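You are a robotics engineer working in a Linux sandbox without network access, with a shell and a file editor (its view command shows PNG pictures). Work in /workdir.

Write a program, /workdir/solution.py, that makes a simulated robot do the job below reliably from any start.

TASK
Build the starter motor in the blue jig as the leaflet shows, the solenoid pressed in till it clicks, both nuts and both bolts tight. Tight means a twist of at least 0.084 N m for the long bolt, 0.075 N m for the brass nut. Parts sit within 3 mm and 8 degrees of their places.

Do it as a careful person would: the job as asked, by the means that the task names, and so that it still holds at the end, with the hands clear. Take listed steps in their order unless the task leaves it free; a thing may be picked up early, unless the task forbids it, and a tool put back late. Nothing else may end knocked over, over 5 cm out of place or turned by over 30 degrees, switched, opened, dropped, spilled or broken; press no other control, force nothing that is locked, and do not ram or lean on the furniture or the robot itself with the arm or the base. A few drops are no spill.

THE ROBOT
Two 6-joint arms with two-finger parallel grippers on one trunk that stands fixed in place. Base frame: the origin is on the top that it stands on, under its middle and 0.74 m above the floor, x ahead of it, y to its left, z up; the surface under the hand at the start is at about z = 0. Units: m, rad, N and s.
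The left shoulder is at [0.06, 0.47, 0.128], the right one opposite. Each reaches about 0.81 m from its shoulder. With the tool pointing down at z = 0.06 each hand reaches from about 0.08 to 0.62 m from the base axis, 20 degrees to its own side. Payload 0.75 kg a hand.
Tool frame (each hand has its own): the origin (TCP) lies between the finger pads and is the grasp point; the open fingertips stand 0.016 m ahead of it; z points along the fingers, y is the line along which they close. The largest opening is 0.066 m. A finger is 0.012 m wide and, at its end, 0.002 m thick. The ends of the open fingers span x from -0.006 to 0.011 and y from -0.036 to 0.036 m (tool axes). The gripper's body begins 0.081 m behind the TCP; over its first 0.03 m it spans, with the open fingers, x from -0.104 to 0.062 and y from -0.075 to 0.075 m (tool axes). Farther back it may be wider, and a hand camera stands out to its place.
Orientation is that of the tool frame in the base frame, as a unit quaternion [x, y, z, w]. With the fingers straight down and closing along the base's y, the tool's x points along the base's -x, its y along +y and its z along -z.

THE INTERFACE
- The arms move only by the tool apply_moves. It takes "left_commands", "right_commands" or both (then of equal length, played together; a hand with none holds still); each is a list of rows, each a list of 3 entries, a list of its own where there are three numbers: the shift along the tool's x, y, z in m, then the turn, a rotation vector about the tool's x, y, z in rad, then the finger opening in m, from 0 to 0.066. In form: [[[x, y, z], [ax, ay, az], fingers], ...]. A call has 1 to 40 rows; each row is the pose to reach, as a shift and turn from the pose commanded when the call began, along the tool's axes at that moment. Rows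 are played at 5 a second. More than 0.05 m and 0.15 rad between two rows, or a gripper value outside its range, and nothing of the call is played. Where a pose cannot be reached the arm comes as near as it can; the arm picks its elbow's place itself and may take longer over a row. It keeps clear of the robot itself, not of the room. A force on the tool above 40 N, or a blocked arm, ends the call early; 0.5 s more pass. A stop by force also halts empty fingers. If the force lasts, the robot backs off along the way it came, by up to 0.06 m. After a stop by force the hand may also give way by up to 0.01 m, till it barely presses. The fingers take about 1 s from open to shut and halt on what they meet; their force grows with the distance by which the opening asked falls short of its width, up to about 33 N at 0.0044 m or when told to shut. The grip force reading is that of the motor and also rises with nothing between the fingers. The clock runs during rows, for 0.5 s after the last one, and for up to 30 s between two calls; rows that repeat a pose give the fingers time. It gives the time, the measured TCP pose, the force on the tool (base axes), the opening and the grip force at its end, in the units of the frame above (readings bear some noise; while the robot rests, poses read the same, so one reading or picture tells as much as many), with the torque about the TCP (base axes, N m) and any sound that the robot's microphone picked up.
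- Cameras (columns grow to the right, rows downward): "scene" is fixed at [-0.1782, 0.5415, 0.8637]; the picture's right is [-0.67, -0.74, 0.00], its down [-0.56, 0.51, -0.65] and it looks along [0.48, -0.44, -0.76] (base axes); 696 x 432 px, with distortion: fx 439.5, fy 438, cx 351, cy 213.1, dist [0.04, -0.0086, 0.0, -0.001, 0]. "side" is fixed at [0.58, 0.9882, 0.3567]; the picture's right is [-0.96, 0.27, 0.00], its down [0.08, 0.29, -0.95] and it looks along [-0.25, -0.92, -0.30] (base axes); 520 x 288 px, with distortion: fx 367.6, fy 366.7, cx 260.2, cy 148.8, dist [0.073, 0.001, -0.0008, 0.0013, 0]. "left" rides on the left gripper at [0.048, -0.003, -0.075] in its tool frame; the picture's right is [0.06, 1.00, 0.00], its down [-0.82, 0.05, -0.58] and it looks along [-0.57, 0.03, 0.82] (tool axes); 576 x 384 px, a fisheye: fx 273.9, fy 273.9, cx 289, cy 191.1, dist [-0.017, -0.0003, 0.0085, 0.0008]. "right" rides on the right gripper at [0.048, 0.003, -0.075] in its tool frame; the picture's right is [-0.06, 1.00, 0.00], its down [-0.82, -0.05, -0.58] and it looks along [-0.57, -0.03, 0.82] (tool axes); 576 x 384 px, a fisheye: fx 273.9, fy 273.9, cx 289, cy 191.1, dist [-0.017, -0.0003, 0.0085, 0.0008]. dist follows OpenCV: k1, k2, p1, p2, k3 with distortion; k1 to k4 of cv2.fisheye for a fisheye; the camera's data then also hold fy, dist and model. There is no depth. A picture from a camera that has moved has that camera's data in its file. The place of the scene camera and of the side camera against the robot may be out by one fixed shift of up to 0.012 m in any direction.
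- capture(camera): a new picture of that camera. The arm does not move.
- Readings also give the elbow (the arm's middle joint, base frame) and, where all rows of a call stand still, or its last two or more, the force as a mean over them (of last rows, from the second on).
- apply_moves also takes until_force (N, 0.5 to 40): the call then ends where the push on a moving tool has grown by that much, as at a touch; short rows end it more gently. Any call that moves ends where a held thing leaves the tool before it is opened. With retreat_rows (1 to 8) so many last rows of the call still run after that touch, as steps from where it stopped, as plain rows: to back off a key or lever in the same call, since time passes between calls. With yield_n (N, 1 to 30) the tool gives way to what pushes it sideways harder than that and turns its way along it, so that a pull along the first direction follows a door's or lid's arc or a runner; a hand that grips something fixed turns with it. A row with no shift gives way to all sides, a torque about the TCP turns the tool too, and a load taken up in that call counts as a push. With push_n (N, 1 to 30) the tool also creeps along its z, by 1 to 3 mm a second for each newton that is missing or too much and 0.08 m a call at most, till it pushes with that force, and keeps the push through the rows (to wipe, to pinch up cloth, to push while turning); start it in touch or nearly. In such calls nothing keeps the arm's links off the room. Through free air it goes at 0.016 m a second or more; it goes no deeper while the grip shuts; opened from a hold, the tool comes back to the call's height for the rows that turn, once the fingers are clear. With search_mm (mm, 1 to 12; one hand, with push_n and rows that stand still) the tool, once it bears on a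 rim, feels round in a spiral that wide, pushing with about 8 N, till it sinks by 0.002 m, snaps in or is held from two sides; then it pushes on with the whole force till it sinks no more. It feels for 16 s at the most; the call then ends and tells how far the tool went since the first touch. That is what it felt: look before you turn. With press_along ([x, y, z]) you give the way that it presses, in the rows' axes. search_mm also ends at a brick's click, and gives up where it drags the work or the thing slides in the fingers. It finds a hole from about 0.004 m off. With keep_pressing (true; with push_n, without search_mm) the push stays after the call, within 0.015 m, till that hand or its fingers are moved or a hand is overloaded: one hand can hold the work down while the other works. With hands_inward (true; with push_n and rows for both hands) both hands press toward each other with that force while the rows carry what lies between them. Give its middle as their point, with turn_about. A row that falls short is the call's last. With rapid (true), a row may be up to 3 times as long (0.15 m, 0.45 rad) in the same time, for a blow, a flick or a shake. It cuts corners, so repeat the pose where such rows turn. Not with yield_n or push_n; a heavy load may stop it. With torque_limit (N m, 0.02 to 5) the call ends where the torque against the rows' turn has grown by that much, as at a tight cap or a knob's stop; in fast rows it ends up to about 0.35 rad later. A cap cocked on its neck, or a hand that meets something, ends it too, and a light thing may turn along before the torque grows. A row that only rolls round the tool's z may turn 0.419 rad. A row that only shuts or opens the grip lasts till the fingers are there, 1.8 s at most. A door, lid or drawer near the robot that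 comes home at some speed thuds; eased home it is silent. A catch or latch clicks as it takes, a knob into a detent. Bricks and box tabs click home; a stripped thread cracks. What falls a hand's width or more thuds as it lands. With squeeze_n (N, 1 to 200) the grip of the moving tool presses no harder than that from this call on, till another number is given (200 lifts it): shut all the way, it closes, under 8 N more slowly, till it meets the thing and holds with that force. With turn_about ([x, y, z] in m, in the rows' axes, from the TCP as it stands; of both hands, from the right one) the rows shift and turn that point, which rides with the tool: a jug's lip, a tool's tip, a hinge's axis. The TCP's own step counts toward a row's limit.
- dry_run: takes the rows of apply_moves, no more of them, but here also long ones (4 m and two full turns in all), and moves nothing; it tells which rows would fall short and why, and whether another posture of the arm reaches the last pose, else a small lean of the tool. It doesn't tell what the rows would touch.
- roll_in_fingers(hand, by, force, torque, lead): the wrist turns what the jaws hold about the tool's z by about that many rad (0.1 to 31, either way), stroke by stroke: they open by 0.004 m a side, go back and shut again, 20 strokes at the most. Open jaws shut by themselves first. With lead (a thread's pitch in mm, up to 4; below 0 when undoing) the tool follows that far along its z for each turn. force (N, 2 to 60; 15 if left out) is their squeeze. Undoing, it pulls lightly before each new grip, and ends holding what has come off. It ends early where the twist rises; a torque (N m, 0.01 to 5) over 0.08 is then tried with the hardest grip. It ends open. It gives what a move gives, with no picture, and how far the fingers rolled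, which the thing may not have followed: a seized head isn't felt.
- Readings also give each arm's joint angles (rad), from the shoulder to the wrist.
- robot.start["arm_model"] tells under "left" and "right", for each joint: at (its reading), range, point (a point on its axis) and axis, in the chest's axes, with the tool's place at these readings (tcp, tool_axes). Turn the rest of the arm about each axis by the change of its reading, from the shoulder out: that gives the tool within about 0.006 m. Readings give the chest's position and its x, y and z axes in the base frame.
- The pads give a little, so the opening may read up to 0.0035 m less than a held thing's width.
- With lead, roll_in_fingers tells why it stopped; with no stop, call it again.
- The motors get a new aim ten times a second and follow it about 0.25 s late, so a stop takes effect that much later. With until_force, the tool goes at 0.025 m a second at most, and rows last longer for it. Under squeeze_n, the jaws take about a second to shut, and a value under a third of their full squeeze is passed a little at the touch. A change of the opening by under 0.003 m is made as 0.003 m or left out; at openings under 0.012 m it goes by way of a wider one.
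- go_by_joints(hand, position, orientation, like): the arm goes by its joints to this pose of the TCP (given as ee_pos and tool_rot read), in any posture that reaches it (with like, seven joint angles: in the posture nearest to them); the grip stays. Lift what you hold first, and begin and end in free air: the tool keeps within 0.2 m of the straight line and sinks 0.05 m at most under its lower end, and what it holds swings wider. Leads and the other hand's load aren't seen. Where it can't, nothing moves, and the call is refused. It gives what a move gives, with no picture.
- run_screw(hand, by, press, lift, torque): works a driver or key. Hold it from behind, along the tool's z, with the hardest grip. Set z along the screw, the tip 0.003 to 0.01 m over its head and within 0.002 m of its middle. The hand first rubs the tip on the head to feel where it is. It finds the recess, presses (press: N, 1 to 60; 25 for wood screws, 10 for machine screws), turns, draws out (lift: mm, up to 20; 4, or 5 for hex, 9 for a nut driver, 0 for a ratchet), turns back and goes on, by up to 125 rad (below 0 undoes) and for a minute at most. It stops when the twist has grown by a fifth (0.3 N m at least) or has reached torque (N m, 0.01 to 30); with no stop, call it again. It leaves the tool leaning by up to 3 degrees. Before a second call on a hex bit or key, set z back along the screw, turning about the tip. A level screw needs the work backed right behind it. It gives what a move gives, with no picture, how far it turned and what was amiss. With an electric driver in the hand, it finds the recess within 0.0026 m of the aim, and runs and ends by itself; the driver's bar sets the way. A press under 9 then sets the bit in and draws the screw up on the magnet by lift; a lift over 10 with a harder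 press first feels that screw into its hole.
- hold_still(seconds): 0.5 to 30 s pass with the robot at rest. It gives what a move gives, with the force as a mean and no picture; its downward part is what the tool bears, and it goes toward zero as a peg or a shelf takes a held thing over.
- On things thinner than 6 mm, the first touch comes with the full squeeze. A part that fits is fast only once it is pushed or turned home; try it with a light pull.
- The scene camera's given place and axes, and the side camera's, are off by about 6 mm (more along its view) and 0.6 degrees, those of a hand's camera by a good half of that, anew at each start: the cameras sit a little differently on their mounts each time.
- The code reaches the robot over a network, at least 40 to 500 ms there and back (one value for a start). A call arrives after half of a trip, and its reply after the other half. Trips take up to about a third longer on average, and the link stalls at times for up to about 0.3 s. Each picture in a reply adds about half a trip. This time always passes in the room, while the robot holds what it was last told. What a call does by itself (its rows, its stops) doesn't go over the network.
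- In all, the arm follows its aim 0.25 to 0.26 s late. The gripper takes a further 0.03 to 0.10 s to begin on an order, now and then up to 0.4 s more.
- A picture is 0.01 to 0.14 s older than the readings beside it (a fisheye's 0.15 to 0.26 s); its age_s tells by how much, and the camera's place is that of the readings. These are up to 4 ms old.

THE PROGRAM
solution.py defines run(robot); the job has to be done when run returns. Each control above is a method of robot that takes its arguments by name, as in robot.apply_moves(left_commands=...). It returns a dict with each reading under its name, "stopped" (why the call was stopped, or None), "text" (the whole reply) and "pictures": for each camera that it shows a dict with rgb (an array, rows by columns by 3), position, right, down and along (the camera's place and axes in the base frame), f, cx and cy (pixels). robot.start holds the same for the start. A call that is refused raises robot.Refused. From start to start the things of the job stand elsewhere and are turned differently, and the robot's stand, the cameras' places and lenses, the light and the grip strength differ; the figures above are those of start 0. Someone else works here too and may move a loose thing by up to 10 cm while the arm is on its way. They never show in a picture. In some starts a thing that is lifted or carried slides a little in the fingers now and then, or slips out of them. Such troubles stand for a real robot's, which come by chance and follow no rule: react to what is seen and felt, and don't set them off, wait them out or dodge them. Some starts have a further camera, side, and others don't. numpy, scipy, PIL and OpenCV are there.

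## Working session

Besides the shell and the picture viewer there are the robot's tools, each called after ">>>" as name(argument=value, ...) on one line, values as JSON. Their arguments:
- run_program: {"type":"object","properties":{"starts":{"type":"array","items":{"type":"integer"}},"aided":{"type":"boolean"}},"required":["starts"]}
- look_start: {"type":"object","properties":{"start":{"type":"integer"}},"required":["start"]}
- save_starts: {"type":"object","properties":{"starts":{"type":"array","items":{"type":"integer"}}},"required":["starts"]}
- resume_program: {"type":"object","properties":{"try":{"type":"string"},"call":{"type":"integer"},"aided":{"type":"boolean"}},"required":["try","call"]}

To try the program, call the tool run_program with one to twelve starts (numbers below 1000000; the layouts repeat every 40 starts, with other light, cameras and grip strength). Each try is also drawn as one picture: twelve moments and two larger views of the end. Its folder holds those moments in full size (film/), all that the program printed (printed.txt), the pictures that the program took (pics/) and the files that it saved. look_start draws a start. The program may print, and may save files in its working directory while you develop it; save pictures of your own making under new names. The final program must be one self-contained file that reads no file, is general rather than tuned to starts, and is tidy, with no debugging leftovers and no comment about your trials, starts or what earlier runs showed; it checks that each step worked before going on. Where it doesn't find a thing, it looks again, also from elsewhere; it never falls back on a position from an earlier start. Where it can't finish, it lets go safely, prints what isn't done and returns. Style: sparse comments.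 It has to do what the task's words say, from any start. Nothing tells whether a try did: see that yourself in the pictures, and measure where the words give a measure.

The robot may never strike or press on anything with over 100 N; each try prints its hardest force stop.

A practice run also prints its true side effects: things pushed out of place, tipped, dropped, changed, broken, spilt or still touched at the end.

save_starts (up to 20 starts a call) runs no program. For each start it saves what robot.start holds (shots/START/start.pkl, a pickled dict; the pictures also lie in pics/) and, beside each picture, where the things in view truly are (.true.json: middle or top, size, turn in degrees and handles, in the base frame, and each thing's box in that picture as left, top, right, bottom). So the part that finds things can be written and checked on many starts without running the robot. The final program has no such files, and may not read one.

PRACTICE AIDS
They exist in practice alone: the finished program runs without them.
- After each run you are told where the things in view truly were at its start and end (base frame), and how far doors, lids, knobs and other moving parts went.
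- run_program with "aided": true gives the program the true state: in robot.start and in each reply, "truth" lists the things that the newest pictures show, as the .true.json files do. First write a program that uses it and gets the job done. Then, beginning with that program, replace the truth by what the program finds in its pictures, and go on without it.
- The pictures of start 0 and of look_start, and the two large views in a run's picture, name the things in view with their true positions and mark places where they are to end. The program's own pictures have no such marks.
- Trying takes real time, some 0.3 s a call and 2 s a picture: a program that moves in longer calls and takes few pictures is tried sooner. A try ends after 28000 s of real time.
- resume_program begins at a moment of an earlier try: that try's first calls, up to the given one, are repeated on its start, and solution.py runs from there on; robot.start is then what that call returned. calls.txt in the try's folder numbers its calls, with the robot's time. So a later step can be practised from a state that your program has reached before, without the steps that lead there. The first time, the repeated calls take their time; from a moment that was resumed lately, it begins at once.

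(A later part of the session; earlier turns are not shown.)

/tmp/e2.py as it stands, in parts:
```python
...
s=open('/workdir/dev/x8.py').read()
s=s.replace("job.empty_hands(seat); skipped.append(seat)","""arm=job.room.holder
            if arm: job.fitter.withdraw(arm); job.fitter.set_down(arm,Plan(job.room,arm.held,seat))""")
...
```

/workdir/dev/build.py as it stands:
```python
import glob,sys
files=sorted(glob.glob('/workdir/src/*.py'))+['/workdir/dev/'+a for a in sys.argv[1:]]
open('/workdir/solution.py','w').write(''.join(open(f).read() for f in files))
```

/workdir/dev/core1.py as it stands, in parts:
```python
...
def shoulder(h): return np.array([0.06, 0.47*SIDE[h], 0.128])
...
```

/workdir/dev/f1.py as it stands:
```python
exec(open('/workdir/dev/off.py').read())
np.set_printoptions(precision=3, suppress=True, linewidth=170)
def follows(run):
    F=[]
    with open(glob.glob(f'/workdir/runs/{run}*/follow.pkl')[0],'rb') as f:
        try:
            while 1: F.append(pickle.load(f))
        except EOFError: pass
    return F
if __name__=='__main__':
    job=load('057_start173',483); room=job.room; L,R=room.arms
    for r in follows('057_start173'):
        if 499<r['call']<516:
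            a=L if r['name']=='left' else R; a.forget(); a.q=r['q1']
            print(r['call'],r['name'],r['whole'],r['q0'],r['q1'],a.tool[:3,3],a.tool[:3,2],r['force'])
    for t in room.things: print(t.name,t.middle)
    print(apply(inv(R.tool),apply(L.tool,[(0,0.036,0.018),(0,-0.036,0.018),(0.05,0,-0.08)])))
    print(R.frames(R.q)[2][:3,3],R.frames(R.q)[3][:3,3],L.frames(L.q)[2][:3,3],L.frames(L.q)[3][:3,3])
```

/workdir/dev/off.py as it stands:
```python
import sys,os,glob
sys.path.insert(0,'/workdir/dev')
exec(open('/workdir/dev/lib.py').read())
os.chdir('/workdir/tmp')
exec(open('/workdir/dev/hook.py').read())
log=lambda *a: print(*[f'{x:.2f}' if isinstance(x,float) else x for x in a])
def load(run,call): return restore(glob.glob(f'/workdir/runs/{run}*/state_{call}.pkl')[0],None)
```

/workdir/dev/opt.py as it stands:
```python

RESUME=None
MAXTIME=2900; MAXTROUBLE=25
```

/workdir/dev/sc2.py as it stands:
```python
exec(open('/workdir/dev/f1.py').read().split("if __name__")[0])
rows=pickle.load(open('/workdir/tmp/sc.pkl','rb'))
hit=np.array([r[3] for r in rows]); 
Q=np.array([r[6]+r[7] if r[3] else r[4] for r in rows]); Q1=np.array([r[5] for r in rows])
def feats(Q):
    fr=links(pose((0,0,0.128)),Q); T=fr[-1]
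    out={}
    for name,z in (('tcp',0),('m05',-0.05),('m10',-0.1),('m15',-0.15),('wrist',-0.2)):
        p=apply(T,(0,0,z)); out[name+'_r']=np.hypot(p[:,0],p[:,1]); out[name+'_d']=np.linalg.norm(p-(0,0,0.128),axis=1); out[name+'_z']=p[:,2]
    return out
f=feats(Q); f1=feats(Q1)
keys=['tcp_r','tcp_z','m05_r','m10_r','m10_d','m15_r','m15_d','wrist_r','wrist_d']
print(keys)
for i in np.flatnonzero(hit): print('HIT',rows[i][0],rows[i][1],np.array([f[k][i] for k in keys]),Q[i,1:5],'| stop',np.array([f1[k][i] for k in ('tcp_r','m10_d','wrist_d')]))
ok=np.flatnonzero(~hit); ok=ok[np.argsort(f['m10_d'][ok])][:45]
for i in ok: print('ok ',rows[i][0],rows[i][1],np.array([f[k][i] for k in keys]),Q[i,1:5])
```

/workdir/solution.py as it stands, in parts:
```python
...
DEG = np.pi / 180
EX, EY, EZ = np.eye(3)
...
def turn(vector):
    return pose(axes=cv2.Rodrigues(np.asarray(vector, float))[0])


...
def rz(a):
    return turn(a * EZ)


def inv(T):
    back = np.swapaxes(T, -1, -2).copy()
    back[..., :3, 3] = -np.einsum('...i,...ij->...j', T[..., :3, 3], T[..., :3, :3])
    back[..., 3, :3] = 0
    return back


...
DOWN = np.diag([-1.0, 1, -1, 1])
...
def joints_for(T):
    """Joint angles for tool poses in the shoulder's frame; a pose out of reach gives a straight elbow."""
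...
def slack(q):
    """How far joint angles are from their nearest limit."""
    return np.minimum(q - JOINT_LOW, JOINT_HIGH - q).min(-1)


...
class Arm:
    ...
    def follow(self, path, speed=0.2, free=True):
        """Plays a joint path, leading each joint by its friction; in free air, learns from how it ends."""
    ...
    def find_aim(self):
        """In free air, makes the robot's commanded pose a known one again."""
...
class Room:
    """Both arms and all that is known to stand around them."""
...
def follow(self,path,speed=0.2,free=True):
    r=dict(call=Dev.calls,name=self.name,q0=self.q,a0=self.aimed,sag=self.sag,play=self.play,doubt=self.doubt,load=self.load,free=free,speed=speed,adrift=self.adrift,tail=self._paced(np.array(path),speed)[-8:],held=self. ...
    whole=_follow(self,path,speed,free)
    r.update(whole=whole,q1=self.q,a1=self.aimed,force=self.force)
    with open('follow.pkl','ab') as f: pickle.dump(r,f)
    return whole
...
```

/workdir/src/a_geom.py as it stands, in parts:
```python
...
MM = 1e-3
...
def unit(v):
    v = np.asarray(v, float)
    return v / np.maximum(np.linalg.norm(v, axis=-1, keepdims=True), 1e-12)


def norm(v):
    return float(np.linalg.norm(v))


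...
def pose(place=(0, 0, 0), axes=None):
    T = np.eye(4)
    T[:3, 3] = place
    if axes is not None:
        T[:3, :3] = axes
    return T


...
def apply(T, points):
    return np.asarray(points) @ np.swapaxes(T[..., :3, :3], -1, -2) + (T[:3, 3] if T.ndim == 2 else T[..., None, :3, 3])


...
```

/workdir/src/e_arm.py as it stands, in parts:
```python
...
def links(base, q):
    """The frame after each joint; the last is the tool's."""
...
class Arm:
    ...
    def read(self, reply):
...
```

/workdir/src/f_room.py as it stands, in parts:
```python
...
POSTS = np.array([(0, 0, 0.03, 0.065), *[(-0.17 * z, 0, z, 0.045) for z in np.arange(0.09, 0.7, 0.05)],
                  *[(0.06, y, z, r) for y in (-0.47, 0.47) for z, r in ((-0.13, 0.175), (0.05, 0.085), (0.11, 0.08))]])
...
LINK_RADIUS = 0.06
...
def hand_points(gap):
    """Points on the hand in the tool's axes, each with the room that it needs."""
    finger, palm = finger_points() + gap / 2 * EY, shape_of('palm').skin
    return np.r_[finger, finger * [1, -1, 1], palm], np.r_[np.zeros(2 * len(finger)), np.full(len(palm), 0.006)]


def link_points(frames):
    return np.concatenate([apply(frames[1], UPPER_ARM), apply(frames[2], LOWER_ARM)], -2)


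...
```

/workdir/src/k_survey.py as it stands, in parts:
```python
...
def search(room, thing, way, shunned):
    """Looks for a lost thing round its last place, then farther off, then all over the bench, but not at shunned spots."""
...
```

```bash
cd /workdir; sed -i 's/p=apply(T,(0,0,z));/p=(T@np.array([0,0,z,1.]))[:,:3];/' dev/sc2.py; python3 dev/sc2.py
```

```text
['tcp_r', 'tcp_z', 'm05_r', 'm10_r', 'm10_d', 'm15_r', 'm15_d', 'wrist_r', 'wrist_d']
HIT 056_start148 600 [0.174 0.043 0.175 0.184 0.185 0.2   0.201 0.222 0.226] [0.01  2.573 0.674 1.267] | stop [0.172 0.189 0.236]
HIT 056_start148 602 [0.176 0.024 0.172 0.176 0.18  0.188 0.188 0.207 0.208] [0.054 2.636 0.763 1.156] | stop [0.172 0.189 0.236]
HIT 057_start179 283 [0.159 0.024 0.168 0.182 0.185 0.201 0.202 0.223 0.228] [ 0.006  2.566 -0.519  1.178] | stop [0.156 0.184 0.235]
HIT 057_start179 293 [0.157 0.029 0.167 0.18  0.18  0.196 0.198 0.213 0.225] [-0.116  2.577 -0.416  1.127] | stop [0.156 0.181 0.229]
HIT 057_start181 889 [0.413 0.054 0.396 0.379 0.38  0.363 0.369 0.347 0.365] [0.147 2.046 0.24  0.627] | stop [0.406 0.377 0.356]
HIT 062_start185 569 [0.12  0.09  0.133 0.149 0.157 0.167 0.191 0.187 0.231] [-0.406  2.557  0.295  1.439] | stop [0.122 0.166 0.244]
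HIT 062_start190 176 [0.177 0.034 0.178 0.179 0.179 0.181 0.189 0.183 0.211] [-0.328  2.628 -0.194  0.897] | stop [0.172 0.177 0.213]
HIT 062_start191 193 [0.163 0.063 0.168 0.174 0.177 0.18  0.198 0.187 0.229] [-0.399  2.565 -0.158  1.114] | stop [0.159 0.176 0.231]
HIT 062_start191 195 [0.162 0.035 0.167 0.172 0.172 0.178 0.186 0.184 0.211] [-0.325  2.627 -0.182  0.974] | stop [0.159 0.176 0.23 ]
HIT 062_start191 202 [0.162 0.065 0.168 0.174 0.178 0.181 0.199 0.188 0.23 ] [-0.394  2.56  -0.185  1.134] | stop [0.158 0.176 0.231]
HIT 062_start191 204 [0.16  0.037 0.165 0.171 0.171 0.178 0.186 0.185 0.212] [-0.327  2.624 -0.202  0.998] | stop [0.158 0.175 0.231]
HIT 062_start193 335 [0.177 0.026 0.177 0.181 0.182 0.188 0.19  0.2   0.211] [-0.139  2.629  0.585  1.024] | stop [0.172 0.179 0.211]
HIT 062_start193 344 [0.176 0.028 0.172 0.172 0.173 0.176 0.178 0.183 0.197] [-0.205  2.677  0.628  0.982] | stop [0.172 0.171 0.197]
ok  056_start144 682 [0.145 0.098 0.143 0.144 0.157 0.148 0.183 0.154 0.218] [-0.588  2.604  0.39   1.301]
ok  056_start144 681 [0.145 0.096 0.144 0.146 0.157 0.15  0.183 0.157 0.218] [-0.565  2.604  0.397  1.302]
ok  057_start176 1093 [0.155 0.043 0.161 0.167 0.167 0.175 0.184 0.184 0.212] [-0.325  2.625 -0.321  1.069]
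ok  057_start179 615 [0.167 0.052 0.166 0.166 0.168 0.167 0.181 0.168 0.206] [-0.437  2.644  0.271  0.991]
ok  057_start179 614 [0.167 0.052 0.166 0.167 0.168 0.167 0.182 0.169 0.207] [-0.433  2.642  0.276  0.993]
ok  056_start158 413 [0.16  0.016 0.165 0.17  0.171 0.175 0.179 0.181 0.2  ] [-0.276  2.665 -0.115  0.864]
ok  056_start144 678 [0.144 0.124 0.144 0.147 0.171 0.152 0.202 0.16  0.24 ] [-0.609  2.525  0.382  1.428]
ok  056_start144 677 [0.144 0.121 0.145 0.149 0.171 0.155 0.202 0.164 0.24 ] [-0.583  2.524  0.378  1.43 ]
ok  062_start193 342 [0.17  0.049 0.169 0.172 0.172 0.179 0.185 0.189 0.21 ] [-0.262  2.631  0.555  1.114]
ok  062_start186 918 [0.169 0.112 0.161 0.153 0.174 0.145 0.196 0.138 0.227] [-0.708  2.57  -0.082  1.126]
ok  056_start158 411 [0.163 0.043 0.168 0.174 0.174 0.18  0.191 0.186 0.217] [-0.349  2.605 -0.102  1.009]
ok  056_start158 417 [0.166 0.052 0.169 0.173 0.175 0.177 0.192 0.181 0.219] [-0.396  2.6   -0.095  1.021]
ok  056_start157 660 [0.191 0.135 0.17  0.151 0.175 0.136 0.188 0.126 0.212] [-0.747  2.624 -0.648  1.176]
ok  057_start179 612 [0.169 0.08  0.168 0.168 0.175 0.169 0.195 0.171 0.225] [-0.501  2.578  0.266  1.123]
ok  062_start193 348 [0.177 0.063 0.174 0.174 0.175 0.178 0.189 0.185 0.214] [-0.333  2.617  0.557  1.131]
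ok  056_start158 409 [0.165 0.043 0.17  0.175 0.175 0.18  0.191 0.186 0.217] [-0.349  2.606 -0.102  0.998]
ok  056_start157 664 [0.203 0.108 0.182 0.163 0.175 0.147 0.181 0.134 0.2  ] [-0.666  2.665 -0.636  1.002]
ok  056_start157 666 [0.203 0.109 0.182 0.163 0.175 0.147 0.182 0.134 0.2  ] [-0.668  2.665 -0.636  1.001]
ok  056_start157 668 [0.203 0.109 0.182 0.163 0.176 0.147 0.182 0.134 0.2  ] [-0.667  2.665 -0.639  1.001]
ok  057_start176 1097 [0.16  0.08  0.164 0.169 0.176 0.176 0.2   0.184 0.232] [-0.431  2.553 -0.302  1.217]
ok  057_start176 1091 [0.159 0.069 0.165 0.172 0.176 0.181 0.199 0.191 0.231] [-0.376  2.557 -0.294  1.196]
ok  057_start178 923 [0.161 0.019 0.168 0.176 0.176 0.183 0.187 0.191 0.21 ] [-0.247  2.631  0.117  0.913]
ok  056_start144 679 [0.149 0.126 0.149 0.152 0.176 0.158 0.207 0.166 0.245] [-0.585  2.507  0.384  1.428]
ok  057_start178 922 [0.165 0.022 0.171 0.177 0.177 0.183 0.187 0.189 0.21 ] [-0.269  2.631  0.11   0.905]
ok  056_start132 131 [0.17  0.08  0.17  0.17  0.178 0.17  0.198 0.169 0.227] [-0.517  2.569 -0.012  1.085]
ok  057_start179 619 [0.171 0.09  0.169 0.168 0.178 0.167 0.199 0.168 0.229] [-0.534  2.564  0.265  1.142]
ok  056_start132 132 [0.171 0.08  0.17  0.17  0.178 0.17  0.198 0.169 0.227] [-0.516  2.569 -0.016  1.084]
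ok  057_start178 921 [0.164 0.018 0.171 0.177 0.178 0.184 0.188 0.191 0.21 ] [-0.244  2.629  0.117  0.903]
ok  056_start144 684 [0.151 0.138 0.147 0.146 0.178 0.149 0.208 0.153 0.246] [-0.653  2.504  0.407  1.438]
ok  062_start190 187 [0.173 0.031 0.175 0.178 0.178 0.181 0.188 0.185 0.21 ] [-0.307  2.631 -0.235  0.91 ]
ok  062_start190 186 [0.173 0.031 0.176 0.178 0.178 0.181 0.188 0.185 0.21 ] [-0.308  2.631 -0.233  0.91 ]
ok  062_start190 185 [0.174 0.032 0.176 0.178 0.178 0.181 0.188 0.185 0.21 ] [-0.309  2.63  -0.231  0.911]
ok  062_start191 214 [0.16  0.033 0.169 0.178 0.178 0.188 0.195 0.197 0.221] [-0.27   2.591 -0.041  1.01 ]
ok  062_start185 567 [0.128 0.115 0.145 0.164 0.18  0.185 0.218 0.207 0.261] [-0.385  2.449  0.255  1.559]
ok  056_start158 410 [0.171 0.051 0.175 0.178 0.18  0.182 0.196 0.186 0.222] [-0.374  2.587 -0.103  1.011]
ok  056_start157 667 [0.206 0.117 0.184 0.164 0.18  0.147 0.186 0.133 0.205] [-0.686  2.648 -0.638  1.008]
ok  056_start157 662 [0.194 0.139 0.172 0.154 0.18  0.139 0.193 0.128 0.217] [-0.742  2.606 -0.643  1.179]
ok  062_start190 174 [0.173 0.058 0.175 0.178 0.18  0.18  0.197 0.184 0.223] [-0.4    2.583 -0.182  1.032]
ok  056_start157 661 [0.194 0.136 0.174 0.156 0.18  0.142 0.193 0.132 0.217] [-0.721  2.607 -0.644  1.173]
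ok  062_start185 566 [0.129 0.117 0.145 0.163 0.18  0.183 0.219 0.203 0.261] [-0.408  2.448  0.253  1.554]
ok  056_start157 665 [0.207 0.117 0.185 0.165 0.18  0.147 0.186 0.133 0.205] [-0.687  2.648 -0.635  1.001]
ok  056_start157 669 [0.207 0.114 0.186 0.166 0.18  0.15  0.186 0.136 0.205] [-0.667  2.649 -0.639  1.001]
ok  056_start144 595 [0.207 0.099 0.189 0.174 0.18  0.163 0.186 0.158 0.203] [-0.503  2.654 -0.778  1.096]
ok  062_start191 200 [0.159 0.089 0.165 0.171 0.181 0.177 0.208 0.184 0.242] [-0.467  2.517 -0.166  1.241]
ok  057_start177 157 [0.2   0.086 0.186 0.174 0.181 0.163 0.189 0.153 0.209] [-0.564  2.634 -0.443  0.94 ]
```

```bash
cd /workdir; cat >> dev/sc2.py <<'E'
print()
fr=links(pose((0,0,0.128)),Q); T=fr[-1]; side=np.array([1 if r[2]=='left' else -1 for r in rows])
for i in [*np.flatnonzero(hit),*np.flatnonzero(~hit&(f['tcp_r']<0.182)&(f['tcp_z']<0.1))]:
    print('HIT' if hit[i] else 'ok ',rows[i][0],rows[i][1],rows[i][2][0],'tcp',T[i,:3,3]*(1,side[i],1),'wrist',fr[3][i,:3,3]*(1,side[i],1),'x',T[i,:3,0]*(1,side[i],1),'y',T[i,:3,1]*(1,side[i],1))
E
python3 dev/sc2.py | tail -n +61 | awk '{k=$1 $2; if (c[k]++<4) print}'
```

```text
HIT 056_start148 600 r tcp [ 0.169 -0.04   0.043] wrist [0.192 0.11  0.173] x [-0.129 -0.636  0.761] y [ 0.985 -0.171  0.023]
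HIT 056_start148 602 r tcp [ 0.164 -0.063  0.024] wrist [0.188 0.087 0.154] x [-0.128 -0.639  0.759] y [ 0.985 -0.172  0.022]
HIT 057_start179 283 l tcp [ 0.1   -0.124  0.024] wrist [ 0.215 -0.061  0.175] x [-0.683 -0.322  0.655] y [-0.448  0.894 -0.028]
HIT 057_start179 293 l tcp [ 0.091 -0.128  0.029] wrist [ 0.19  -0.097  0.2  ] x [ 0.826  0.216 -0.521] y [ 0.266 -0.964  0.021]
HIT 057_start181 889 r tcp [-0.026 -0.412  0.054] wrist [ 0.002 -0.347  0.241] x [-0.523 -0.777  0.349] y [ 0.841 -0.538  0.063]
HIT 062_start185 569 r tcp [0.113 0.041 0.09 ] wrist [0.124 0.14  0.263] x [-0.052 -0.864  0.501] y [ 0.997 -0.073 -0.023]
HIT 062_start190 176 l tcp [ 0.124 -0.126  0.034] wrist [ 0.149 -0.107  0.231] x [-0.75  -0.643  0.158] y [-0.65  0.76  0.01]
HIT 062_start191 193 l tcp [ 0.147 -0.07   0.063] wrist [ 0.18  -0.05   0.259] x [-0.82  -0.54   0.193] y [-0.549  0.836  0.007]
HIT 062_start191 195 l tcp [ 0.144 -0.073  0.035] wrist [ 0.177 -0.051  0.231] x [-0.819 -0.54   0.195] y [-0.551  0.835 -0.002]
HIT 062_start191 202 l tcp [ 0.144 -0.074  0.065] wrist [ 0.182 -0.049  0.26 ] x [ 0.794  0.565 -0.224] y [ 0.578 -0.816 -0.01 ]
HIT 062_start191 204 l tcp [ 0.14  -0.076  0.037] wrist [ 0.177 -0.052  0.232] x [ 0.77   0.599 -0.219] y [ 0.611 -0.792 -0.015]
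HIT 062_start193 335 l tcp [ 0.15  -0.093  0.026] wrist [ 0.087 -0.179  0.195] x [0.579 0.618 0.531] y [ 0.752 -0.657 -0.056]
HIT 062_start193 344 l tcp [ 0.153 -0.088  0.028] wrist [ 0.082 -0.164  0.199] x [-0.669 -0.533 -0.518] y [-0.652  0.755  0.065]
ok  056_start128 363 l tcp [ 0.097 -0.15   0.078] wrist [ 0.056 -0.204  0.266] x [0.495 0.8   0.338] y [ 0.844 -0.535  0.03 ]
ok  056_start128 365 l tcp [ 0.102 -0.142  0.047] wrist [ 0.063 -0.203  0.233] x [0.494 0.79  0.362] y [ 0.846 -0.533  0.008]
ok  056_start128 367 l tcp [ 0.107 -0.135  0.02 ] wrist [ 0.068 -0.194  0.207] x [0.498 0.791 0.356] y [ 0.845 -0.535  0.007]
ok  056_start128 368 l tcp [ 0.107 -0.137  0.024] wrist [ 0.067 -0.192  0.211] x [0.495 0.8   0.338] y [ 0.846 -0.533  0.022]
ok  056_start132 131 l tcp [ 0.169 -0.023  0.08 ] wrist [ 0.168 -0.02   0.279] x [-0.986  0.164 -0.005] y [ 0.164  0.986 -0.01 ]
ok  056_start132 132 l tcp [ 0.169 -0.023  0.08 ] wrist [ 0.168 -0.02   0.279] x [-0.986  0.167 -0.006] y [ 0.167  0.986 -0.014]
ok  056_start144 681 r tcp [ 0.14  -0.038  0.096] wrist [0.151 0.043 0.278] x [-0.064 -0.912  0.406] y [ 0.996 -0.081 -0.026]
ok  056_start144 682 r tcp [ 0.14  -0.037  0.098] wrist [0.148 0.042 0.281] x [-0.073 -0.916  0.394] y [ 0.997 -0.082 -0.007]
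ok  056_start148 598 r tcp [ 0.172 -0.022  0.06 ] wrist [0.195 0.13  0.188] x [-0.13  -0.631  0.765] y [ 0.985 -0.172  0.026]
ok  056_start148 609 r tcp [ 0.174 -0.05   0.046] wrist [0.231 0.094 0.172] x [-0.065  0.67  -0.74 ] y [-0.956  0.171  0.239]
ok  056_start148 611 r tcp [ 0.164 -0.07   0.029] wrist [0.221 0.074 0.154] x [-0.072  0.669 -0.739] y [-0.956  0.166  0.243]
ok  056_start158 407 l tcp [ 0.032 -0.164  0.075] wrist [ 0.053 -0.176  0.273] x [-0.87   0.48   0.117] y [ 0.483  0.876 -0.001]
ok  056_start158 409 l tcp [ 0.028 -0.162  0.043] wrist [ 0.05  -0.179  0.24 ] x [-0.874  0.466  0.137] y [0.473 0.881 0.02 ]
ok  056_start158 410 l tcp [ 0.029 -0.169  0.051] wrist [ 0.05  -0.179  0.249] x [-0.874  0.471  0.118] y [ 0.474  0.881 -0.003]
ok  056_start158 411 l tcp [ 0.027 -0.16   0.043] wrist [ 0.05  -0.179  0.24 ] x [-0.873  0.466  0.146] y [0.474 0.88  0.028]
ok  057_start176 1089 r tcp [ 0.001 -0.163  0.098] wrist [-0.058 -0.182  0.288] x [0.866 0.39  0.312] y [-0.4    0.916 -0.034]
ok  057_start176 1091 r tcp [ 0.011 -0.158  0.069] wrist [-0.053 -0.184  0.257] x [0.858 0.383 0.342] y [-0.404  0.915 -0.011]
ok  057_start176 1093 r tcp [ 0.019 -0.154  0.043] wrist [-0.044 -0.179  0.231] x [0.859 0.385 0.339] y [-0.404  0.915 -0.014]
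ok  057_start176 1097 r tcp [ 0.019 -0.159  0.08 ] wrist [-0.044 -0.179  0.268] x [0.859 0.394 0.327] y [-0.405  0.914 -0.035]
ok  057_start177 193 l tcp [ 0.005 -0.173  0.089] wrist [-0.027 -0.222  0.28 ] x [0.58  0.76  0.292] y [ 0.799 -0.601 -0.024]
ok  057_start177 195 l tcp [ 0.013 -0.17   0.057] wrist [-0.019 -0.227  0.246] x [0.575 0.751 0.327] y [ 0.802 -0.596 -0.043]
ok  057_start177 196 l tcp [ 0.011 -0.174  0.061] wrist [-0.021 -0.229  0.25 ] x [0.573 0.757 0.315] y [ 0.804 -0.593 -0.038]
ok  057_start177 197 l tcp [ 0.011 -0.175  0.061] wrist [-0.021 -0.229  0.25 ] x [0.572 0.76  0.308] y [ 0.805 -0.592 -0.035]
ok  057_start178 917 r tcp [ 0.106 -0.136  0.08 ] wrist [ 0.135 -0.135  0.277] x [-0.984  0.108  0.145] y [-0.106 -0.994  0.019]
ok  057_start178 919 r tcp [ 0.1   -0.134  0.046] wrist [ 0.133 -0.144  0.242] x [-0.946  0.275  0.173] y [-0.281 -0.96  -0.007]
ok  057_start178 921 r tcp [ 0.095 -0.134  0.018] wrist [ 0.127 -0.143  0.215] x [-0.95   0.262  0.169] y [-0.266 -0.964 -0.001]
ok  057_start178 922 r tcp [ 0.096 -0.134  0.022] wrist [ 0.125 -0.141  0.22 ] x [-0.952  0.268  0.149] y [-0.27  -0.963  0.007]
ok  057_start179 279 l tcp [ 0.13  -0.111  0.069] wrist [ 0.243 -0.056  0.224] x [-0.723 -0.279  0.632] y [-0.392  0.919 -0.043]
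ok  057_start179 281 l tcp [ 0.112 -0.115  0.043] wrist [ 0.226 -0.05   0.194] x [-0.669 -0.351  0.655] y [-0.477  0.879 -0.016]
ok  057_start179 285 l tcp [ 0.143 -0.102  0.084] wrist [ 0.254 -0.038  0.237] x [-0.691 -0.333  0.642] y [-0.459  0.888 -0.035]
ok  057_start179 288 l tcp [ 0.117 -0.121  0.077] wrist [ 0.215 -0.095  0.249] x [ 0.849  0.141 -0.509] y [ 0.189 -0.981  0.042]
ok  062_start185 579 r tcp [0.138 0.062 0.089] wrist [0.233 0.098 0.261] x [-0.792 -0.338  0.508] y [ 0.383 -0.924 -0.017]
ok  062_start185 580 r tcp [0.139 0.063 0.091] wrist [0.23  0.097 0.265] x [-0.803 -0.339  0.491] y [ 0.381 -0.924 -0.015]
ok  062_start185 581 r tcp [0.137 0.063 0.088] wrist [0.233 0.099 0.26 ] x [-0.792 -0.335  0.51 ] y [ 0.379 -0.925 -0.019]
ok  062_start190 172 l tcp [ 0.127 -0.114  0.091] wrist [ 0.15  -0.089  0.287] x [-0.745 -0.646  0.168] y [-0.657  0.754 -0.019]
ok  062_start190 174 l tcp [ 0.124 -0.121  0.058] wrist [ 0.152 -0.103  0.255] x [-0.744 -0.646  0.167] y [-0.653  0.757  0.023]
ok  062_start190 181 l tcp [ 0.124 -0.122  0.086] wrist [ 0.152 -0.104  0.283] x [ 0.748  0.644 -0.162] y [ 0.649 -0.76  -0.023]
ok  062_start190 183 l tcp [ 0.122 -0.124  0.06 ] wrist [ 0.156 -0.106  0.256] x [ 0.761  0.62  -0.19 ] y [ 0.626 -0.779 -0.035]
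ok  062_start191 191 l tcp [ 0.148 -0.064  0.092] wrist [ 0.178 -0.041  0.288] x [-0.824 -0.535  0.188] y [-0.546  0.837 -0.012]
ok  062_start191 200 l tcp [ 0.142 -0.07   0.089] wrist [ 0.178 -0.047  0.284] x [ 0.822  0.529 -0.212] y [ 0.541 -0.841 -0.001]
ok  062_start191 209 l tcp [ 0.152 -0.081  0.089] wrist [ 0.193 -0.093  0.284] x [-0.901  0.377  0.212] y [ 0.382  0.924 -0.023]
ok  062_start191 211 l tcp [ 0.146 -0.078  0.061] wrist [ 0.185 -0.092  0.257] x [-0.905  0.373  0.206] y [ 0.379  0.925 -0.01 ]
ok  062_start193 331 l tcp [ 0.131 -0.112  0.075] wrist [ 0.069 -0.192  0.247] x [0.599 0.62  0.507] y [ 0.738 -0.674 -0.048]
ok  062_start193 333 l tcp [ 0.14  -0.101  0.047] wrist [ 0.08  -0.189  0.215] x [0.585 0.614 0.53 ] y [ 0.753 -0.654 -0.074]
ok  062_start193 337 l tcp [ 0.129 -0.12   0.081] wrist [ 0.067 -0.204  0.251] x [0.581 0.627 0.519] y [ 0.753 -0.656 -0.049]
ok  062_start193 340 l tcp [ 0.135 -0.11   0.077] wrist [ 0.073 -0.194  0.247] x [-0.583 -0.627 -0.517] y [-0.753  0.656  0.053]
```

```bash
cd /workdir; cat dev/go.sh; cat dev/x8.py; cat dev/lib.py; ls runs/062_start193/ | head -30; ls runs/062_start193/film
```

```text
#!/bin/bash
# go.sh RUN CALL extra-python files...
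echo -e "\nRESUME=$( [ "$1" = - ] && echo None || echo "'$(ls -d /workdir/runs/$1* | head -1)/state_$2.pkl'")\n$3" > /workdir/dev/opt.py
shift 3; python3 /workdir/dev/build.py hook.py "$@" opt.py; python3 -c "import ast;ast.parse(open('/workdir/solution.py').read())"

RESUME=None; PRE=''; STOP=0; MAXTROUBLE=99; MAXTIME=3600; SKIP=True
import resource
class Halt(Exception): pass
def dev_trouble(job):
    Dev.troubles=getattr(Dev,'troubles',0)+1
    if Dev.troubles>MAXTROUBLE or Dev.simt>MAXTIME: raise Halt()
def quiet(f):
    def g(*a,**k):
        was,Dev.pics=Dev.pics,False
        try: return f(*a,**k)
        finally: Dev.pics=was
    return g
survey,recognise,find_turn=quiet(survey),quiet(recognise),quiet(find_turn)
def work(job):
    if not job.room.things: survey(job.room,['rack','pad','stand',*(seat.name for seat in seats())])
    skipped=[]
    while len(job.todo)>STOP:
        action,seat=job.todo[0]; checkpoint(job,f'{action} {seat.name} rss {resource.getrusage(0).ru_maxrss//1000}')
        try: getattr(job,action)(seat)
        except Halt: raise
        except Exception as t:
            print('FAILED',action,seat.name,'at',Dev.calls,t); log('FAILED',action,seat.name,t)
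            if not isinstance(t,Trouble): traceback.print_exc(file=sys.stdout)
            if not SKIP or seat.name in ('nose','carrier','solenoid','cover') and action=='place' or Dev.simt>MAXTIME: raise Trouble('dev')
            arm=job.room.holder
            if arm: job.fitter.withdraw(arm); job.fitter.set_down(arm,Plan(job.room,arm.held,seat))
            job.todo=[job.todo[0]]+[x for x in job.todo[1:] if x[1] is not seat or action!='place']
        job.todo.pop(0); job.mend()
        log('TRUTH',[(t['name'],t['centre'],t['yaw'],t['tilt']) for t in Dev.truth if NAMES[t['name']] in (seat.name,seat.socket.name)])
    checkpoint(job,'end')
def run(robot):
    robot=Proxy(robot)
    try:
        job=restore(RESUME,robot) if RESUME else Job(robot)
        room=job.room; exec(PRE)
        try: work(job); print('built',round(Dev.simt))
        except (Trouble,Halt) as t: print('stopped',t,round(Dev.simt),len(job.todo))
        if not STOP: job.clear_away()
    except Exception: traceback.print_exc(file=sys.stdout)
import glob,pickle,json,time,sys,os
for _f in sorted(glob.glob('/workdir/src/[a-y]_*.py')): exec(compile(open(_f).read(),_f,'exec'))
np.set_printoptions(precision=2,suppress=True,linewidth=170)
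from util import save,tile,start,truth,loadpic
def crop(pic,M,shape,n=300,half=None,marks=(),gamma=0.75,centre=None):
    c=apply(M,shape.middle if centre is None else centre); half=half or shape.radius*1.0
    d=unit(c); up=M[:3,2]
    if abs(d@up)>0.97: up=np.array([0,1.,0])
    r=unit(np.cross(d,up)); dn=np.cross(d,r); f=half/norm(c)
    u,v=np.meshgrid(np.linspace(-f,f,n),np.linspace(-f,f,n))
    uv=pic.pixels(d+u[...,None]*r+v[...,None]*dn).astype('f4')
    im=(255*(cv2.remap(pic.rgb,uv,None,cv2.INTER_CUBIC)/255.)**gamma).astype(np.uint8)
    for P,col in marks:
        q=np.c_[P@r,P@dn]/(P@d)[:,None]; q=((q/f+1)/2*(n-1)).round().astype(int)
        q=q[((q>=0)&(q<n-1)).all(1)]; im[q[:,1],q[:,0]]=col; im[q[:,1],q[:,0]+1]=col
    return im
def draw(s,n=300,**kw):
    M=s.relative(); k=outline(s.picture,s.shape,M,[(sh,inv(s.product(s.camera))@s.product(ch)) for sh,ch in s.screens],most=3000)
    return crop(s.picture,M,s.shape,n,marks=[(apply(M,s.shape.points[k]),(255,0,0))],**kw)
def label(im,t):
    cv2.putText(im,str(t),(2,12),0,0.42,(0,0,0),3); cv2.putText(im,str(t),(2,12),0,0.42,(255,255,0),1); return im
calls.txt
film
film.png
follow.pkl
log.txt
met.txt
ov
pics
printed.txt
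solution.py
state_1011.pkl
state_137.pkl
state_1412.pkl
state_1519.pkl
state_1561.pkl
state_1612.pkl
state_1652.pkl
state_1763.pkl
state_1822.pkl
state_185.pkl
state_1968.pkl
state_2018.pkl
state_2113.pkl
state_2166.pkl
state_220.pkl
state_280.pkl
state_330.pkl
state_454.pkl
state_511.pkl
state_90.pkl
00_0s.png
01_68s.png
02_121s.png
03_287s.png
04_443s.png
05_781s.png
06_962s.png
07_1326s.png
08_1640s.png
09_2257s.png
10_2633s.png
11_3040s.png
```

View /workdir/start0/pics/000_side.png

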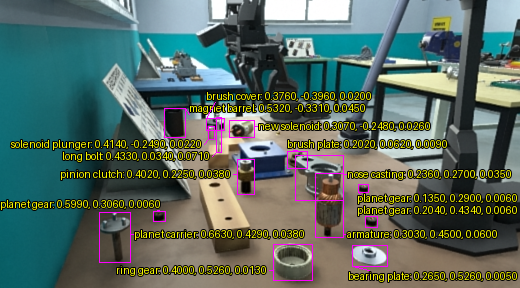

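```bash
cd /workdir; cat > dev/xdry.py <<'E'
def run(robot):
    room=Room(robot); rng=np.random.default_rng(1); out=[]
    for arm in room.arms: arm.find_aim()
    for arm in room.arms:
        arm.follow([np.array([-0.2*arm.side,-0.45,1.9,0,1.3,0])])
    t0=time.time(); n=0
    while time.time()-t0<200 and n<900:
        arm=room.arms[n%2]; trunk=n%10>=8
        az=rng.uniform(-110,50)*DEG*arm.side; r=rng.uniform(0.07,0.14); out_=np.array([np.cos(az),np.sin(az),0])
        centre=arm.shoulder[:3,3]*[1,1,0]
        if trunk:
            az=rng.uniform(-10,110)*DEG*arm.side; out_=np.array([np.cos(az),np.sin(az),0]); centre=np.zeros(3); r=0.03
        p=centre+r*out_+EZ*rng.choice([0.02,0.02,0.03,0.045,0.06,0.09,0.12])
        a=rng.uniform(0,2*np.pi); tilt=rng.uniform(0,50)*DEG
        T=pose(p)@turn(tilt*np.array([np.cos(a),np.sin(a),0]))@rz(rng.uniform(0,2*np.pi))@DOWN
        line=np.array([pose(out_*s)@T for s in np.linspace(0.128,0,33)])
        q=joints_for(inv(arm.shoulder)@line)
        good=slack(q)>0.02; k=np.argmin(good) if not good.all() else len(good)
        if k<12 or np.abs(np.diff(q[:k],axis=0)).max()>0.3: continue
        lead=links(arm.shoulder,np.linspace(arm.aimed,q[0],7)[1:-1])[-1]
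        poses=np.r_[lead,line[:k]]; opening=float(rng.choice([0.066,0.03,0.015]))
        rows=[[xi[:3].tolist(),xi[3:].tolist(),opening] for xi in map(untwist,inv(arm.aim)@poses)]
        try: text=robot.dry_run(**{f'{arm.name}_commands':rows})['text']
        except robot.Refused as e: text='REFUSED '+str(e)
        n+=1; out.append((arm.name,trunk,poses,opening,text))
        if n<6: print(text[:700])
    pickle.dump(out,open('dry.pkl','wb')); print(n,time.time()-t0)
E
dev/go.sh - 0 '' xdry.py; tail -5 solution.py
```

```text
        if n<6: print(text[:700])
    pickle.dump(out,open('dry.pkl','wb')); print(n,time.time()-t0)

RESUME=None
```

>>> run_program(starts=[193], aided=true)

```text
start 193: the program ran to its end; ended at 120 s after 876 calls; force stops 0; side effects: none; picture: runs/063_start193/film.png
truly, at the start (base frame, m): nose casting middle [0.375, 0.293, 0.035], turned -89.0 degrees; pinion clutch middle [0.588, 0.461, 0.038], turned -151.0 degrees; ring gear middle [0.081, 0.203, 0.013], turned 122.0 degrees; planet carrier middle [0.294, 0.444, 0.038], turned 170.0 degrees; planet gear middle [0.207, 0.378, 0.006], turned -99.0 degrees; planet gear middle [0.412, 0.186, 0.006], turned 135.0 degrees; planet gear middle [0.405, 0.585, 0.006], turned 94.0 degrees; bearing plate middle [0.176, 0.08, 0.005], turned 153.0 degrees; armature middle [0.458, 0.125, 0.06], turned 50.0 degrees; magnet barrel middle [0.461, -0.266, 0.045], turned -178.0 degrees; solenoid plunger middle [0.478, -0.164, 0.022], turned 42.0 degrees; brush plate middle [0.17, 0.048, 0.009], turned 146.0 degrees; brush cover middle [0.328, -0.26, 0.02], turned -66.0 degrees; new solenoid middle [0.16, -0.321, 0.026], turned -112.0 degrees; long bolt middle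 [0.482, -0.038, 0.071], turned -79.0 degrees; long bolt middle [0.491, -0.081, 0.071], turned -79.0 degrees
truly, at the end (base frame, m): nose casting middle [0.375, 0.293, 0.035], turned -89.0 degrees; pinion clutch middle [0.588, 0.461, 0.038], turned -151.0 degrees; ring gear middle [0.081, 0.203, 0.013], turned 122.0 degrees; planet carrier middle [0.294, 0.444, 0.038], turned 170.0 degrees; planet gear middle [0.207, 0.378, 0.006], turned -99.0 degrees; planet gear middle [0.412, 0.186, 0.006], turned 135.0 degrees; planet gear middle [0.405, 0.585, 0.006], turned 94.0 degrees; bearing plate middle [0.176, 0.08, 0.005], turned 153.0 degrees; armature middle [0.458, 0.125, 0.06], turned 50.0 degrees; magnet barrel middle [0.461, -0.266, 0.045], turned -178.0 degrees; solenoid plunger middle [0.478, -0.164, 0.022], turned 42.0 degrees; brush plate middle [0.17, 0.048, 0.009], turned 146.0 degrees; brush cover middle [0.328, -0.26, 0.02], turned -66.0 degrees; new solenoid middle [0.16, -0.321, 0.026], turned -112.0 degrees; long bolt middle [0.482, -0.038, 0.071], turned -79.0 degrees; long bolt middle [0.491, -0.081, 0.071], turned -79.0 degrees
left hand would fall short: row 6, 7, 8, 9, 10, 11, 12, 13, 14, 15, 16, 17, 18, 19, 20, 21, 22, 23, 24, 25, 26, 27, 28, 29, 30, 31, 32, 33, 34, 35, 36, 37, 38 (row 6: joint 6 at its end (1 is at the shoulder); short by 0.006 m and 0.698 rad; no clear posture reaches the last pose from here; it does with the tool turned by [-0.087, 0.244, 0.052] rad about the base axes)
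right hand would fall short: row 6, 7, 8, 9, 10, 11, 12, 13, 14, 15, 16, 17, 18, 19, 20, 21, 22, 23, 24, 25, 26, 27, 28, 29, 30, 31, 32, 33, 34, 35, 36, 37, 38 (row 6: joint 6 at its end (1 is at the shoulder); short by 0.013 m and 1.623 rad; no clear posture reaches the last pose from here)
left hand would fall short: row 6, 7, 8, 9, 10, 11, 12, 13, 14, 15, 16, 17, 18, 19, 20, 21 (row 6: joint 6 at its end (1 is at the shoulder); short by 0.005 m and 0.401 rad; another posture of the arm reaches the last pose)
right hand would fall short: row 22, 23, 24, 25, 26, 27, 28, 29, 30, 31, 32, 33, 34, 35, 36, 37, 38 (row 22: the arm would meet the robot's body; short by 0.004 m and 0.0 rad; no clear posture reaches the last pose from here)
left hand would fall short: row 25, 26, 27, 28, 29, 30, 31, 32, 33, 34, 35, 36, 37, 38 (row 25: the arm would meet the robot's body; short by 0.003 m and 0.0 rad; no clear posture reaches the last pose from here)
872 200.07165265083313
```

```bash
cd /workdir; cat > dev/sc3.py <<'E'
exec(open('/workdir/dev/f1.py').read().split("if __name__")[0])
import re as _re
from scipy.optimize import least_squares
D=pickle.load(open('/workdir/runs/063_start193/dry.pkl','rb'))
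S=[]; c=collections.Counter()
for name,trunk,poses,op,text in D:
    m=_re.search(r'\(row (\d+): ([^;]*); short by ([\d.]+) m and ([\d.]+)',text)
    c[(m.group(2)[:30] if m else text[:40], trunk)]+=1
    if m and 'body' in m.group(2) and int(m.group(1))>6:
        k=int(m.group(1))-1; out=unit((poses[k-1]-poses[k])[:3,3])
        S.append((name,trunk,pose(out*min(float(m.group(3)),0.004))@poses[k],op))
print(c); pickle.dump(S,open('/workdir/tmp/sc3.pkl','wb'))
job=load('062_start193',330); room=job.room
for trunk in (False,True):
  res=[]
  for name,tr,T,op in S:
    if tr!=trunk: continue
    side=1 if name=='left' else -1; sh=pose((0.06,0.47*side,0.128)); q=joints_for(inv(sh)@T); fr=links(sh,q)
    pts,rad=hand_points(op); P=np.r_[apply(T,pts),link_points(fr)]; rad=np.r_[rad,np.full(len(P)-len(rad),LINK_RADIUS)]
    d=np.linalg.norm(P[:,None]-POSTS[:,:3],axis=-1)-rad[:,None]-POSTS[:,3]
    i,j=np.unravel_index(d.argmin(),d.shape)
    rel=(T[:3,3]-sh[:3,3]*[1,1,0]*(not trunk))*[1,side,1]
    res.append((np.arctan2(rel[1],rel[0])/DEG,rel[2],np.hypot(*rel[:2]),d.min(),op,T[2,2],i,j))
  res=np.array(res); 
  for z in np.unique(res[:,1].round(3)):
    k=res[np.abs(res[:,1]-z)<0.002]; print('z',z,len(k))
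    for a in range(-110,110,20):
        kk=k[(k[:,0]>=a)&(k[:,0]<a+20)]
        if len(kk): print('   az',a,len(kk),'r',np.percentile(kk[:,2],[0,50,100])/MM,'myclear',np.percentile(kk[:,3],[0,50,100])/MM)
E
python3 dev/sc3.py
```

```text
Counter({("the arm would meet the robot's", False): 533, ("the arm would meet the robot's", True): 136, ('joint 6 at its end (1 is at th', False): 90, ('every row is in reach', False): 75, ('joint 6 at its end (1 is at th', True): 30, ('every row is in reach', True): 8})
z 0.02 157
   az -110 21 r [111.12  170.134 216.432] myclear [-11.382  15.735  26.304]
   az -90 22 r [110.392 154.159 188.538] myclear [-36.476   6.474  19.535]
   az -70 14 r [133.932 163.631 179.919] myclear [-7.209 13.058 24.775]
   az -50 14 r [129.554 170.774 224.266] myclear [-9.352 15.856 29.157]
   az -30 19 r [149.219 176.364 225.656] myclear [-33.559  14.878  27.724]
   az -10 23 r [118.267 156.283 192.516] myclear [-35.352   7.506  28.029]
   az 10 22 r [140.619 170.105 218.11 ] myclear [-32.675  16.357  30.604]
   az 30 22 r [112.141 158.7   201.767] myclear [-8.725 14.029 27.699]
z 0.03 76
   az -110 8 r [122.707 170.902 221.731] myclear [-19.99   16.348  25.744]
   az -90 8 r [129.415 161.054 172.109] myclear [-36.664  13.523  20.232]
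   az -70 5 r [142.136 162.691 168.53 ] myclear [ 0.066 12.916 16.857]
   az -50 13 r [123.855 175.384 211.217] myclear [-9.844 14.035 30.405]
   az -30 8 r [127.982 160.211 212.012] myclear [-39.86   11.925  24.862]
   az -10 13 r [132.048 166.729 210.147] myclear [ 2.427 17.013 33.832]
   az 10 9 r [126.081 170.701 218.732] myclear [ 2.031 22.829 34.015]
   az 30 12 r [131.863 159.28  206.145] myclear [-2.525 14.053 34.102]
z 0.045 90
   az -110 10 r [147.584 156.525 179.695] myclear [-42.585  11.688  36.894]
   az -90 7 r [118.849 150.53  187.549] myclear [-19.816   9.725  32.493]
   az -70 4 r [147.357 154.456 171.706] myclear [ 7.305 16.891 35.205]
   az -50 14 r [134.436 167.841 200.39 ] myclear [-36.904   9.621  38.054]
   az -30 16 r [128.8   167.017 188.586] myclear [-25.212   8.83   35.15 ]
   az -10 11 r [136.48  167.297 195.184] myclear [-1.616 12.582 32.233]
   az 10 16 r [138.397 159.711 236.996] myclear [-5.079 18.3   38.899]
   az 30 11 r [129.742 173.809 218.888] myclear [ 7.157 22.214 31.923]
   az 50 1 r [190.561 190.561 190.561] myclear [-5.474 -5.474 -5.474]
z 0.06 72
   az -110 8 r [123.447 151.458 182.062] myclear [ 0.174 21.755 46.564]
   az -90 11 r [137.006 148.444 175.404] myclear [-44.327  14.404  33.146]
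   az -70 9 r [125.727 174.766 186.224] myclear [-4.516 13.622 31.677]
   az -50 10 r [124.457 153.054 188.653] myclear [-1.661 11.528 33.468]
   az -30 8 r [131.174 143.948 163.626] myclear [-46.46   10.286  27.682]
   az -10 6 r [145.958 158.182 170.402] myclear [-5.185 -0.01  42.635]
   az 10 11 r [123.797 165.123 218.989] myclear [-11.758  13.2    50.191]
   az 30 9 r [120.921 153.771 226.673] myclear [-10.562  26.987  42.604]
z 0.09 95
   az -110 7 r [104.596 137.196 177.497] myclear [-4.78   5.453 18.903]
   az -90 7 r [ 96.75  137.474 146.275] myclear [-8.272  4.806 34.083]
   az -70 14 r [124.581 140.798 183.956] myclear [-33.139  15.183  45.845]
   az -50 14 r [114.361 142.146 174.143] myclear [-36.26    3.995  27.645]
   az -30 17 r [107.874 134.749 184.604] myclear [-34.095  10.637  32.141]
   az -10 13 r [120.713 136.827 172.195] myclear [-31.736  -5.136  17.019]
   az 10 12 r [117.136 149.453 164.055] myclear [-35.176   2.462  42.783]
   az 30 11 r [104.991 139.156 196.811] myclear [-14.757  12.091  42.998]
z 0.12 39
   az -110 5 r [ 88.864 100.456 118.209] myclear [-27.979 -19.115  25.968]
   az -90 3 r [102.897 113.813 121.95 ] myclear [-19.542 -17.014  -7.131]
   az -70 4 r [100.983 107.696 132.647] myclear [-34.466 -20.318  -6.761]
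   az -50 1 r [133.347 133.347 133.347] myclear [-15.141 -15.141 -15.141]
   az -30 7 r [ 95.811 104.908 132.774] myclear [-23.792 -12.918   0.771]
   az -10 6 r [100.206 115.055 131.412] myclear [-29.882 -23.804   9.382]
   az 10 5 r [ 82.205 105.835 146.876] myclear [-39.091 -15.018  -6.393]
   az 30 8 r [ 99.721 128.364 170.614] myclear [-31.308 -20.     18.336]
z 0.02 38
   az -10 7 r [ 78. 102. 118.] myclear [-24.784  -9.92    8.338]
   az 10 7 r [ 78.  86. 142.] myclear [-47.984 -16.653  -2.229]
   az 30 7 r [ 86. 102. 142.] myclear [-36.322 -13.266  -0.719]
   az 50 6 r [ 86. 122. 154.] myclear [-47.903 -15.219  -3.311]
   az 70 5 r [ 97. 114. 150.] myclear [-38.31  -14.451  -8.653]
   az 90 6 r [ 70.  94. 146.] myclear [-28.145 -12.81   -4.978]
z 0.03 18
   az -10 3 r [ 90.  94. 106.] myclear [-3.812 -0.949  2.741]
   az 10 2 r [86. 92. 98.] myclear [-8.597 -8.473 -8.349]
   az 30 1 r [102. 102. 102.] myclear [-7.114 -7.114 -7.114]
   az 50 6 r [ 62.  94. 130.] myclear [-33.594 -16.028  -4.431]
   az 70 4 r [102. 113. 154.] myclear [-57.06  -40.723 -22.154]
   az 90 2 r [ 62. 104. 146.] myclear [-40.318 -30.393 -20.469]
z 0.045 14
   az -10 2 r [74. 82. 90.] myclear [-26.544 -16.341  -6.137]
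   az 10 1 r [86. 86. 86.] myclear [-25.572 -25.572 -25.572]
   az 30 4 r [ 78. 106. 134.] myclear [-27.402 -17.058  -7.473]
   az 50 2 r [66. 78. 90.] myclear [-20.603 -18.389 -16.174]
   az 70 3 r [ 74.  98. 118.] myclear [-28.781 -11.056  -7.721]
   az 90 2 r [ 70. 108. 146.] myclear [-18.297 -13.238  -8.179]
z 0.06 19
   az -10 4 r [ 62.  78. 134.] myclear [-37.844 -22.297  -7.966]
   az 10 5 r [46. 78. 78.] myclear [-27.939 -24.301 -12.216]
   az 30 2 r [74. 82. 90.] myclear [-5.072  4.226 13.523]
   az 50 4 r [ 70.  78. 129.] myclear [-31.764 -13.727  -5.448]
   az 70 1 r [138. 138. 138.] myclear [-20.951 -20.951 -20.951]
   az 90 3 r [ 86.  86. 113.] myclear [-44.922 -41.429  -4.088]
z 0.09 19
   az -10 1 r [65. 65. 65.] myclear [-36.023 -36.023 -36.023]
   az 10 2 r [ 38.  70. 102.] myclear [-24.409 -19.344 -14.279]
   az 30 9 r [ 50.  85. 130.] myclear [-61.249 -32.188   1.898]
   az 50 2 r [74.  85.5 97. ] myclear [-28.481 -24.255 -20.029]
   az 70 3 r [ 74.  78. 146.] myclear [-47.413 -31.583   4.839]
   az 90 2 r [ 74.   91.5 109. ] myclear [-46.874 -40.857 -34.84 ]
z 0.12 18
   az -10 4 r [ 54.  58. 106.] myclear [-49.008 -42.309 -30.433]
   az 10 1 r [82. 82. 82.] myclear [-32.017 -32.017 -32.017]
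   az 30 6 r [ 46.  76. 146.] myclear [-41.017 -26.2    -1.552]
   az 50 2 r [54. 64. 74.] myclear [-32.972 -32.91  -32.847]
   az 70 4 r [34.  51.5 66. ] myclear [-39.644 -26.744  -7.026]
   az 90 1 r [58. 58. 58.] myclear [-19.193 -19.193 -19.193]
```

```bash
cd /workdir; cat > dev/sc4.py <<'E'
exec(open('/workdir/dev/f1.py').read().split("if __name__")[0])
from scipy.optimize import least_squares
S=[s for s in pickle.load(open('/workdir/tmp/sc3.pkl','rb')) if not s[1]]
T=np.array([s[2] for s in S]); side=np.array([1 if s[0]=='left' else -1 for s in S]); op=np.array([s[3] for s in S])
T[:,0,3]-=0.06; T[:,1,3]-=0.47*side
def box(P,hx,hy,top,cx=0):
    d=np.stack([np.abs(P[...,0]-cx)-hx,np.abs(P[...,1])-hy,P[...,2]-top],-1); return np.linalg.norm(np.maximum(d,0),axis=-1)+np.minimum(d.max(-1),0)
def cyl(P,r,top):
    d=np.stack([np.hypot(P[...,0],P[...,1])-r,P[...,2]-top],-1); return np.linalg.norm(np.maximum(d,0),axis=-1)+np.minimum(d.max(-1),0)
def pts(p): return np.einsum('nij,kj->nki',T[:,:3,:3],np.array(p,float))+T[:,None,:3,3]
def axis(a,b): return pts([(0,0,z) for z in np.linspace(a,b,25)])
def hand():
    out=[]
    for Ti,o in zip(T,op):
        p,r=hand_points(o); out.append(apply(Ti,p))
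    return np.array(out)
H=hand(); p66=hand_points(0.066)[0]; H66=pts(p66); print(H.shape)
M={'caps-cyl':(lambda x: np.minimum(cyl(axis(x[0],-0.2),x[1],x[2]),cyl(axis(x[0],-0.2),x[4],x[5])).min(1)-x[3],[0,0.1,0.03,0.04,0.05,0.1]),
   'caps-box':(lambda x: np.minimum(box(axis(x[0],-0.2),x[1],x[1],x[2]),cyl(axis(x[0],-0.2),x[4],x[5])).min(1)-x[3],[0,0.1,0.03,0.04,0.05,0.1]),
   'hand-cyl':(lambda x: np.minimum(cyl(H,x[0],x[1]),cyl(H,x[3],x[4])).min(1)-x[2],[0.1,0.03,0.02,0.05,0.1]),
   'hand66-cyl':(lambda x: np.minimum(cyl(H66,x[0],x[1]),cyl(H66,x[3],x[4])).min(1)-x[2],[0.1,0.03,0.02,0.05,0.1]),
   'hand-box':(lambda x: np.minimum(box(H,x[0],x[0],x[1]),cyl(H,x[3],x[4])).min(1)-x[2],[0.1,0.03,0.02,0.05,0.1]),
   'hand66-box':(lambda x: np.minimum(box(H66,x[0],x[0],x[1]),cyl(H66,x[3],x[4])).min(1)-x[2],[0.1,0.03,0.02,0.05,0.1])}
for n,(f,x0) in M.items():
    r=least_squares(lambda x:np.r_[f(x),0.01*(x-x0)],x0,loss='cauchy',f_scale=0.004,diff_step=1e-3); e=f(r.x)
    print(n,r.x/MM,np.percentile(e,[1,5,25,50,75,95,99])/MM)
E
python3 dev/sc4.py
```

```text
(529, 951, 3)
caps-cyl [-36.131  80.341  70.171  84.942 225.172 -30.999] [-33.645 -23.511  -8.831  -0.515   3.854  11.987  17.421]
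caps-box [-51.27   53.682  59.26  104.958  66.41   65.752] [-35.099 -25.357 -10.433  -0.701   4.779  13.272  23.766]
hand-cyl [195.895 150.844 -76.229 164.423 193.365] [-21.894 -13.873  -4.569   0.038   6.799  14.415  17.62 ]
hand66-cyl [198.524 173.173 -86.106 145.654 204.165] [-14.519  -9.252  -3.181   0.037   2.587   6.611  11.047]
hand-box [143.634 112.492 -39.591 134.165 161.213] [-23.81  -17.888  -7.85   -0.423   5.794  15.737  22.816]
hand66-box [118.862  97.795 -14.983  74.796 137.337] [-21.369 -18.336  -8.469  -0.997   3.551   7.593  12.297]
```

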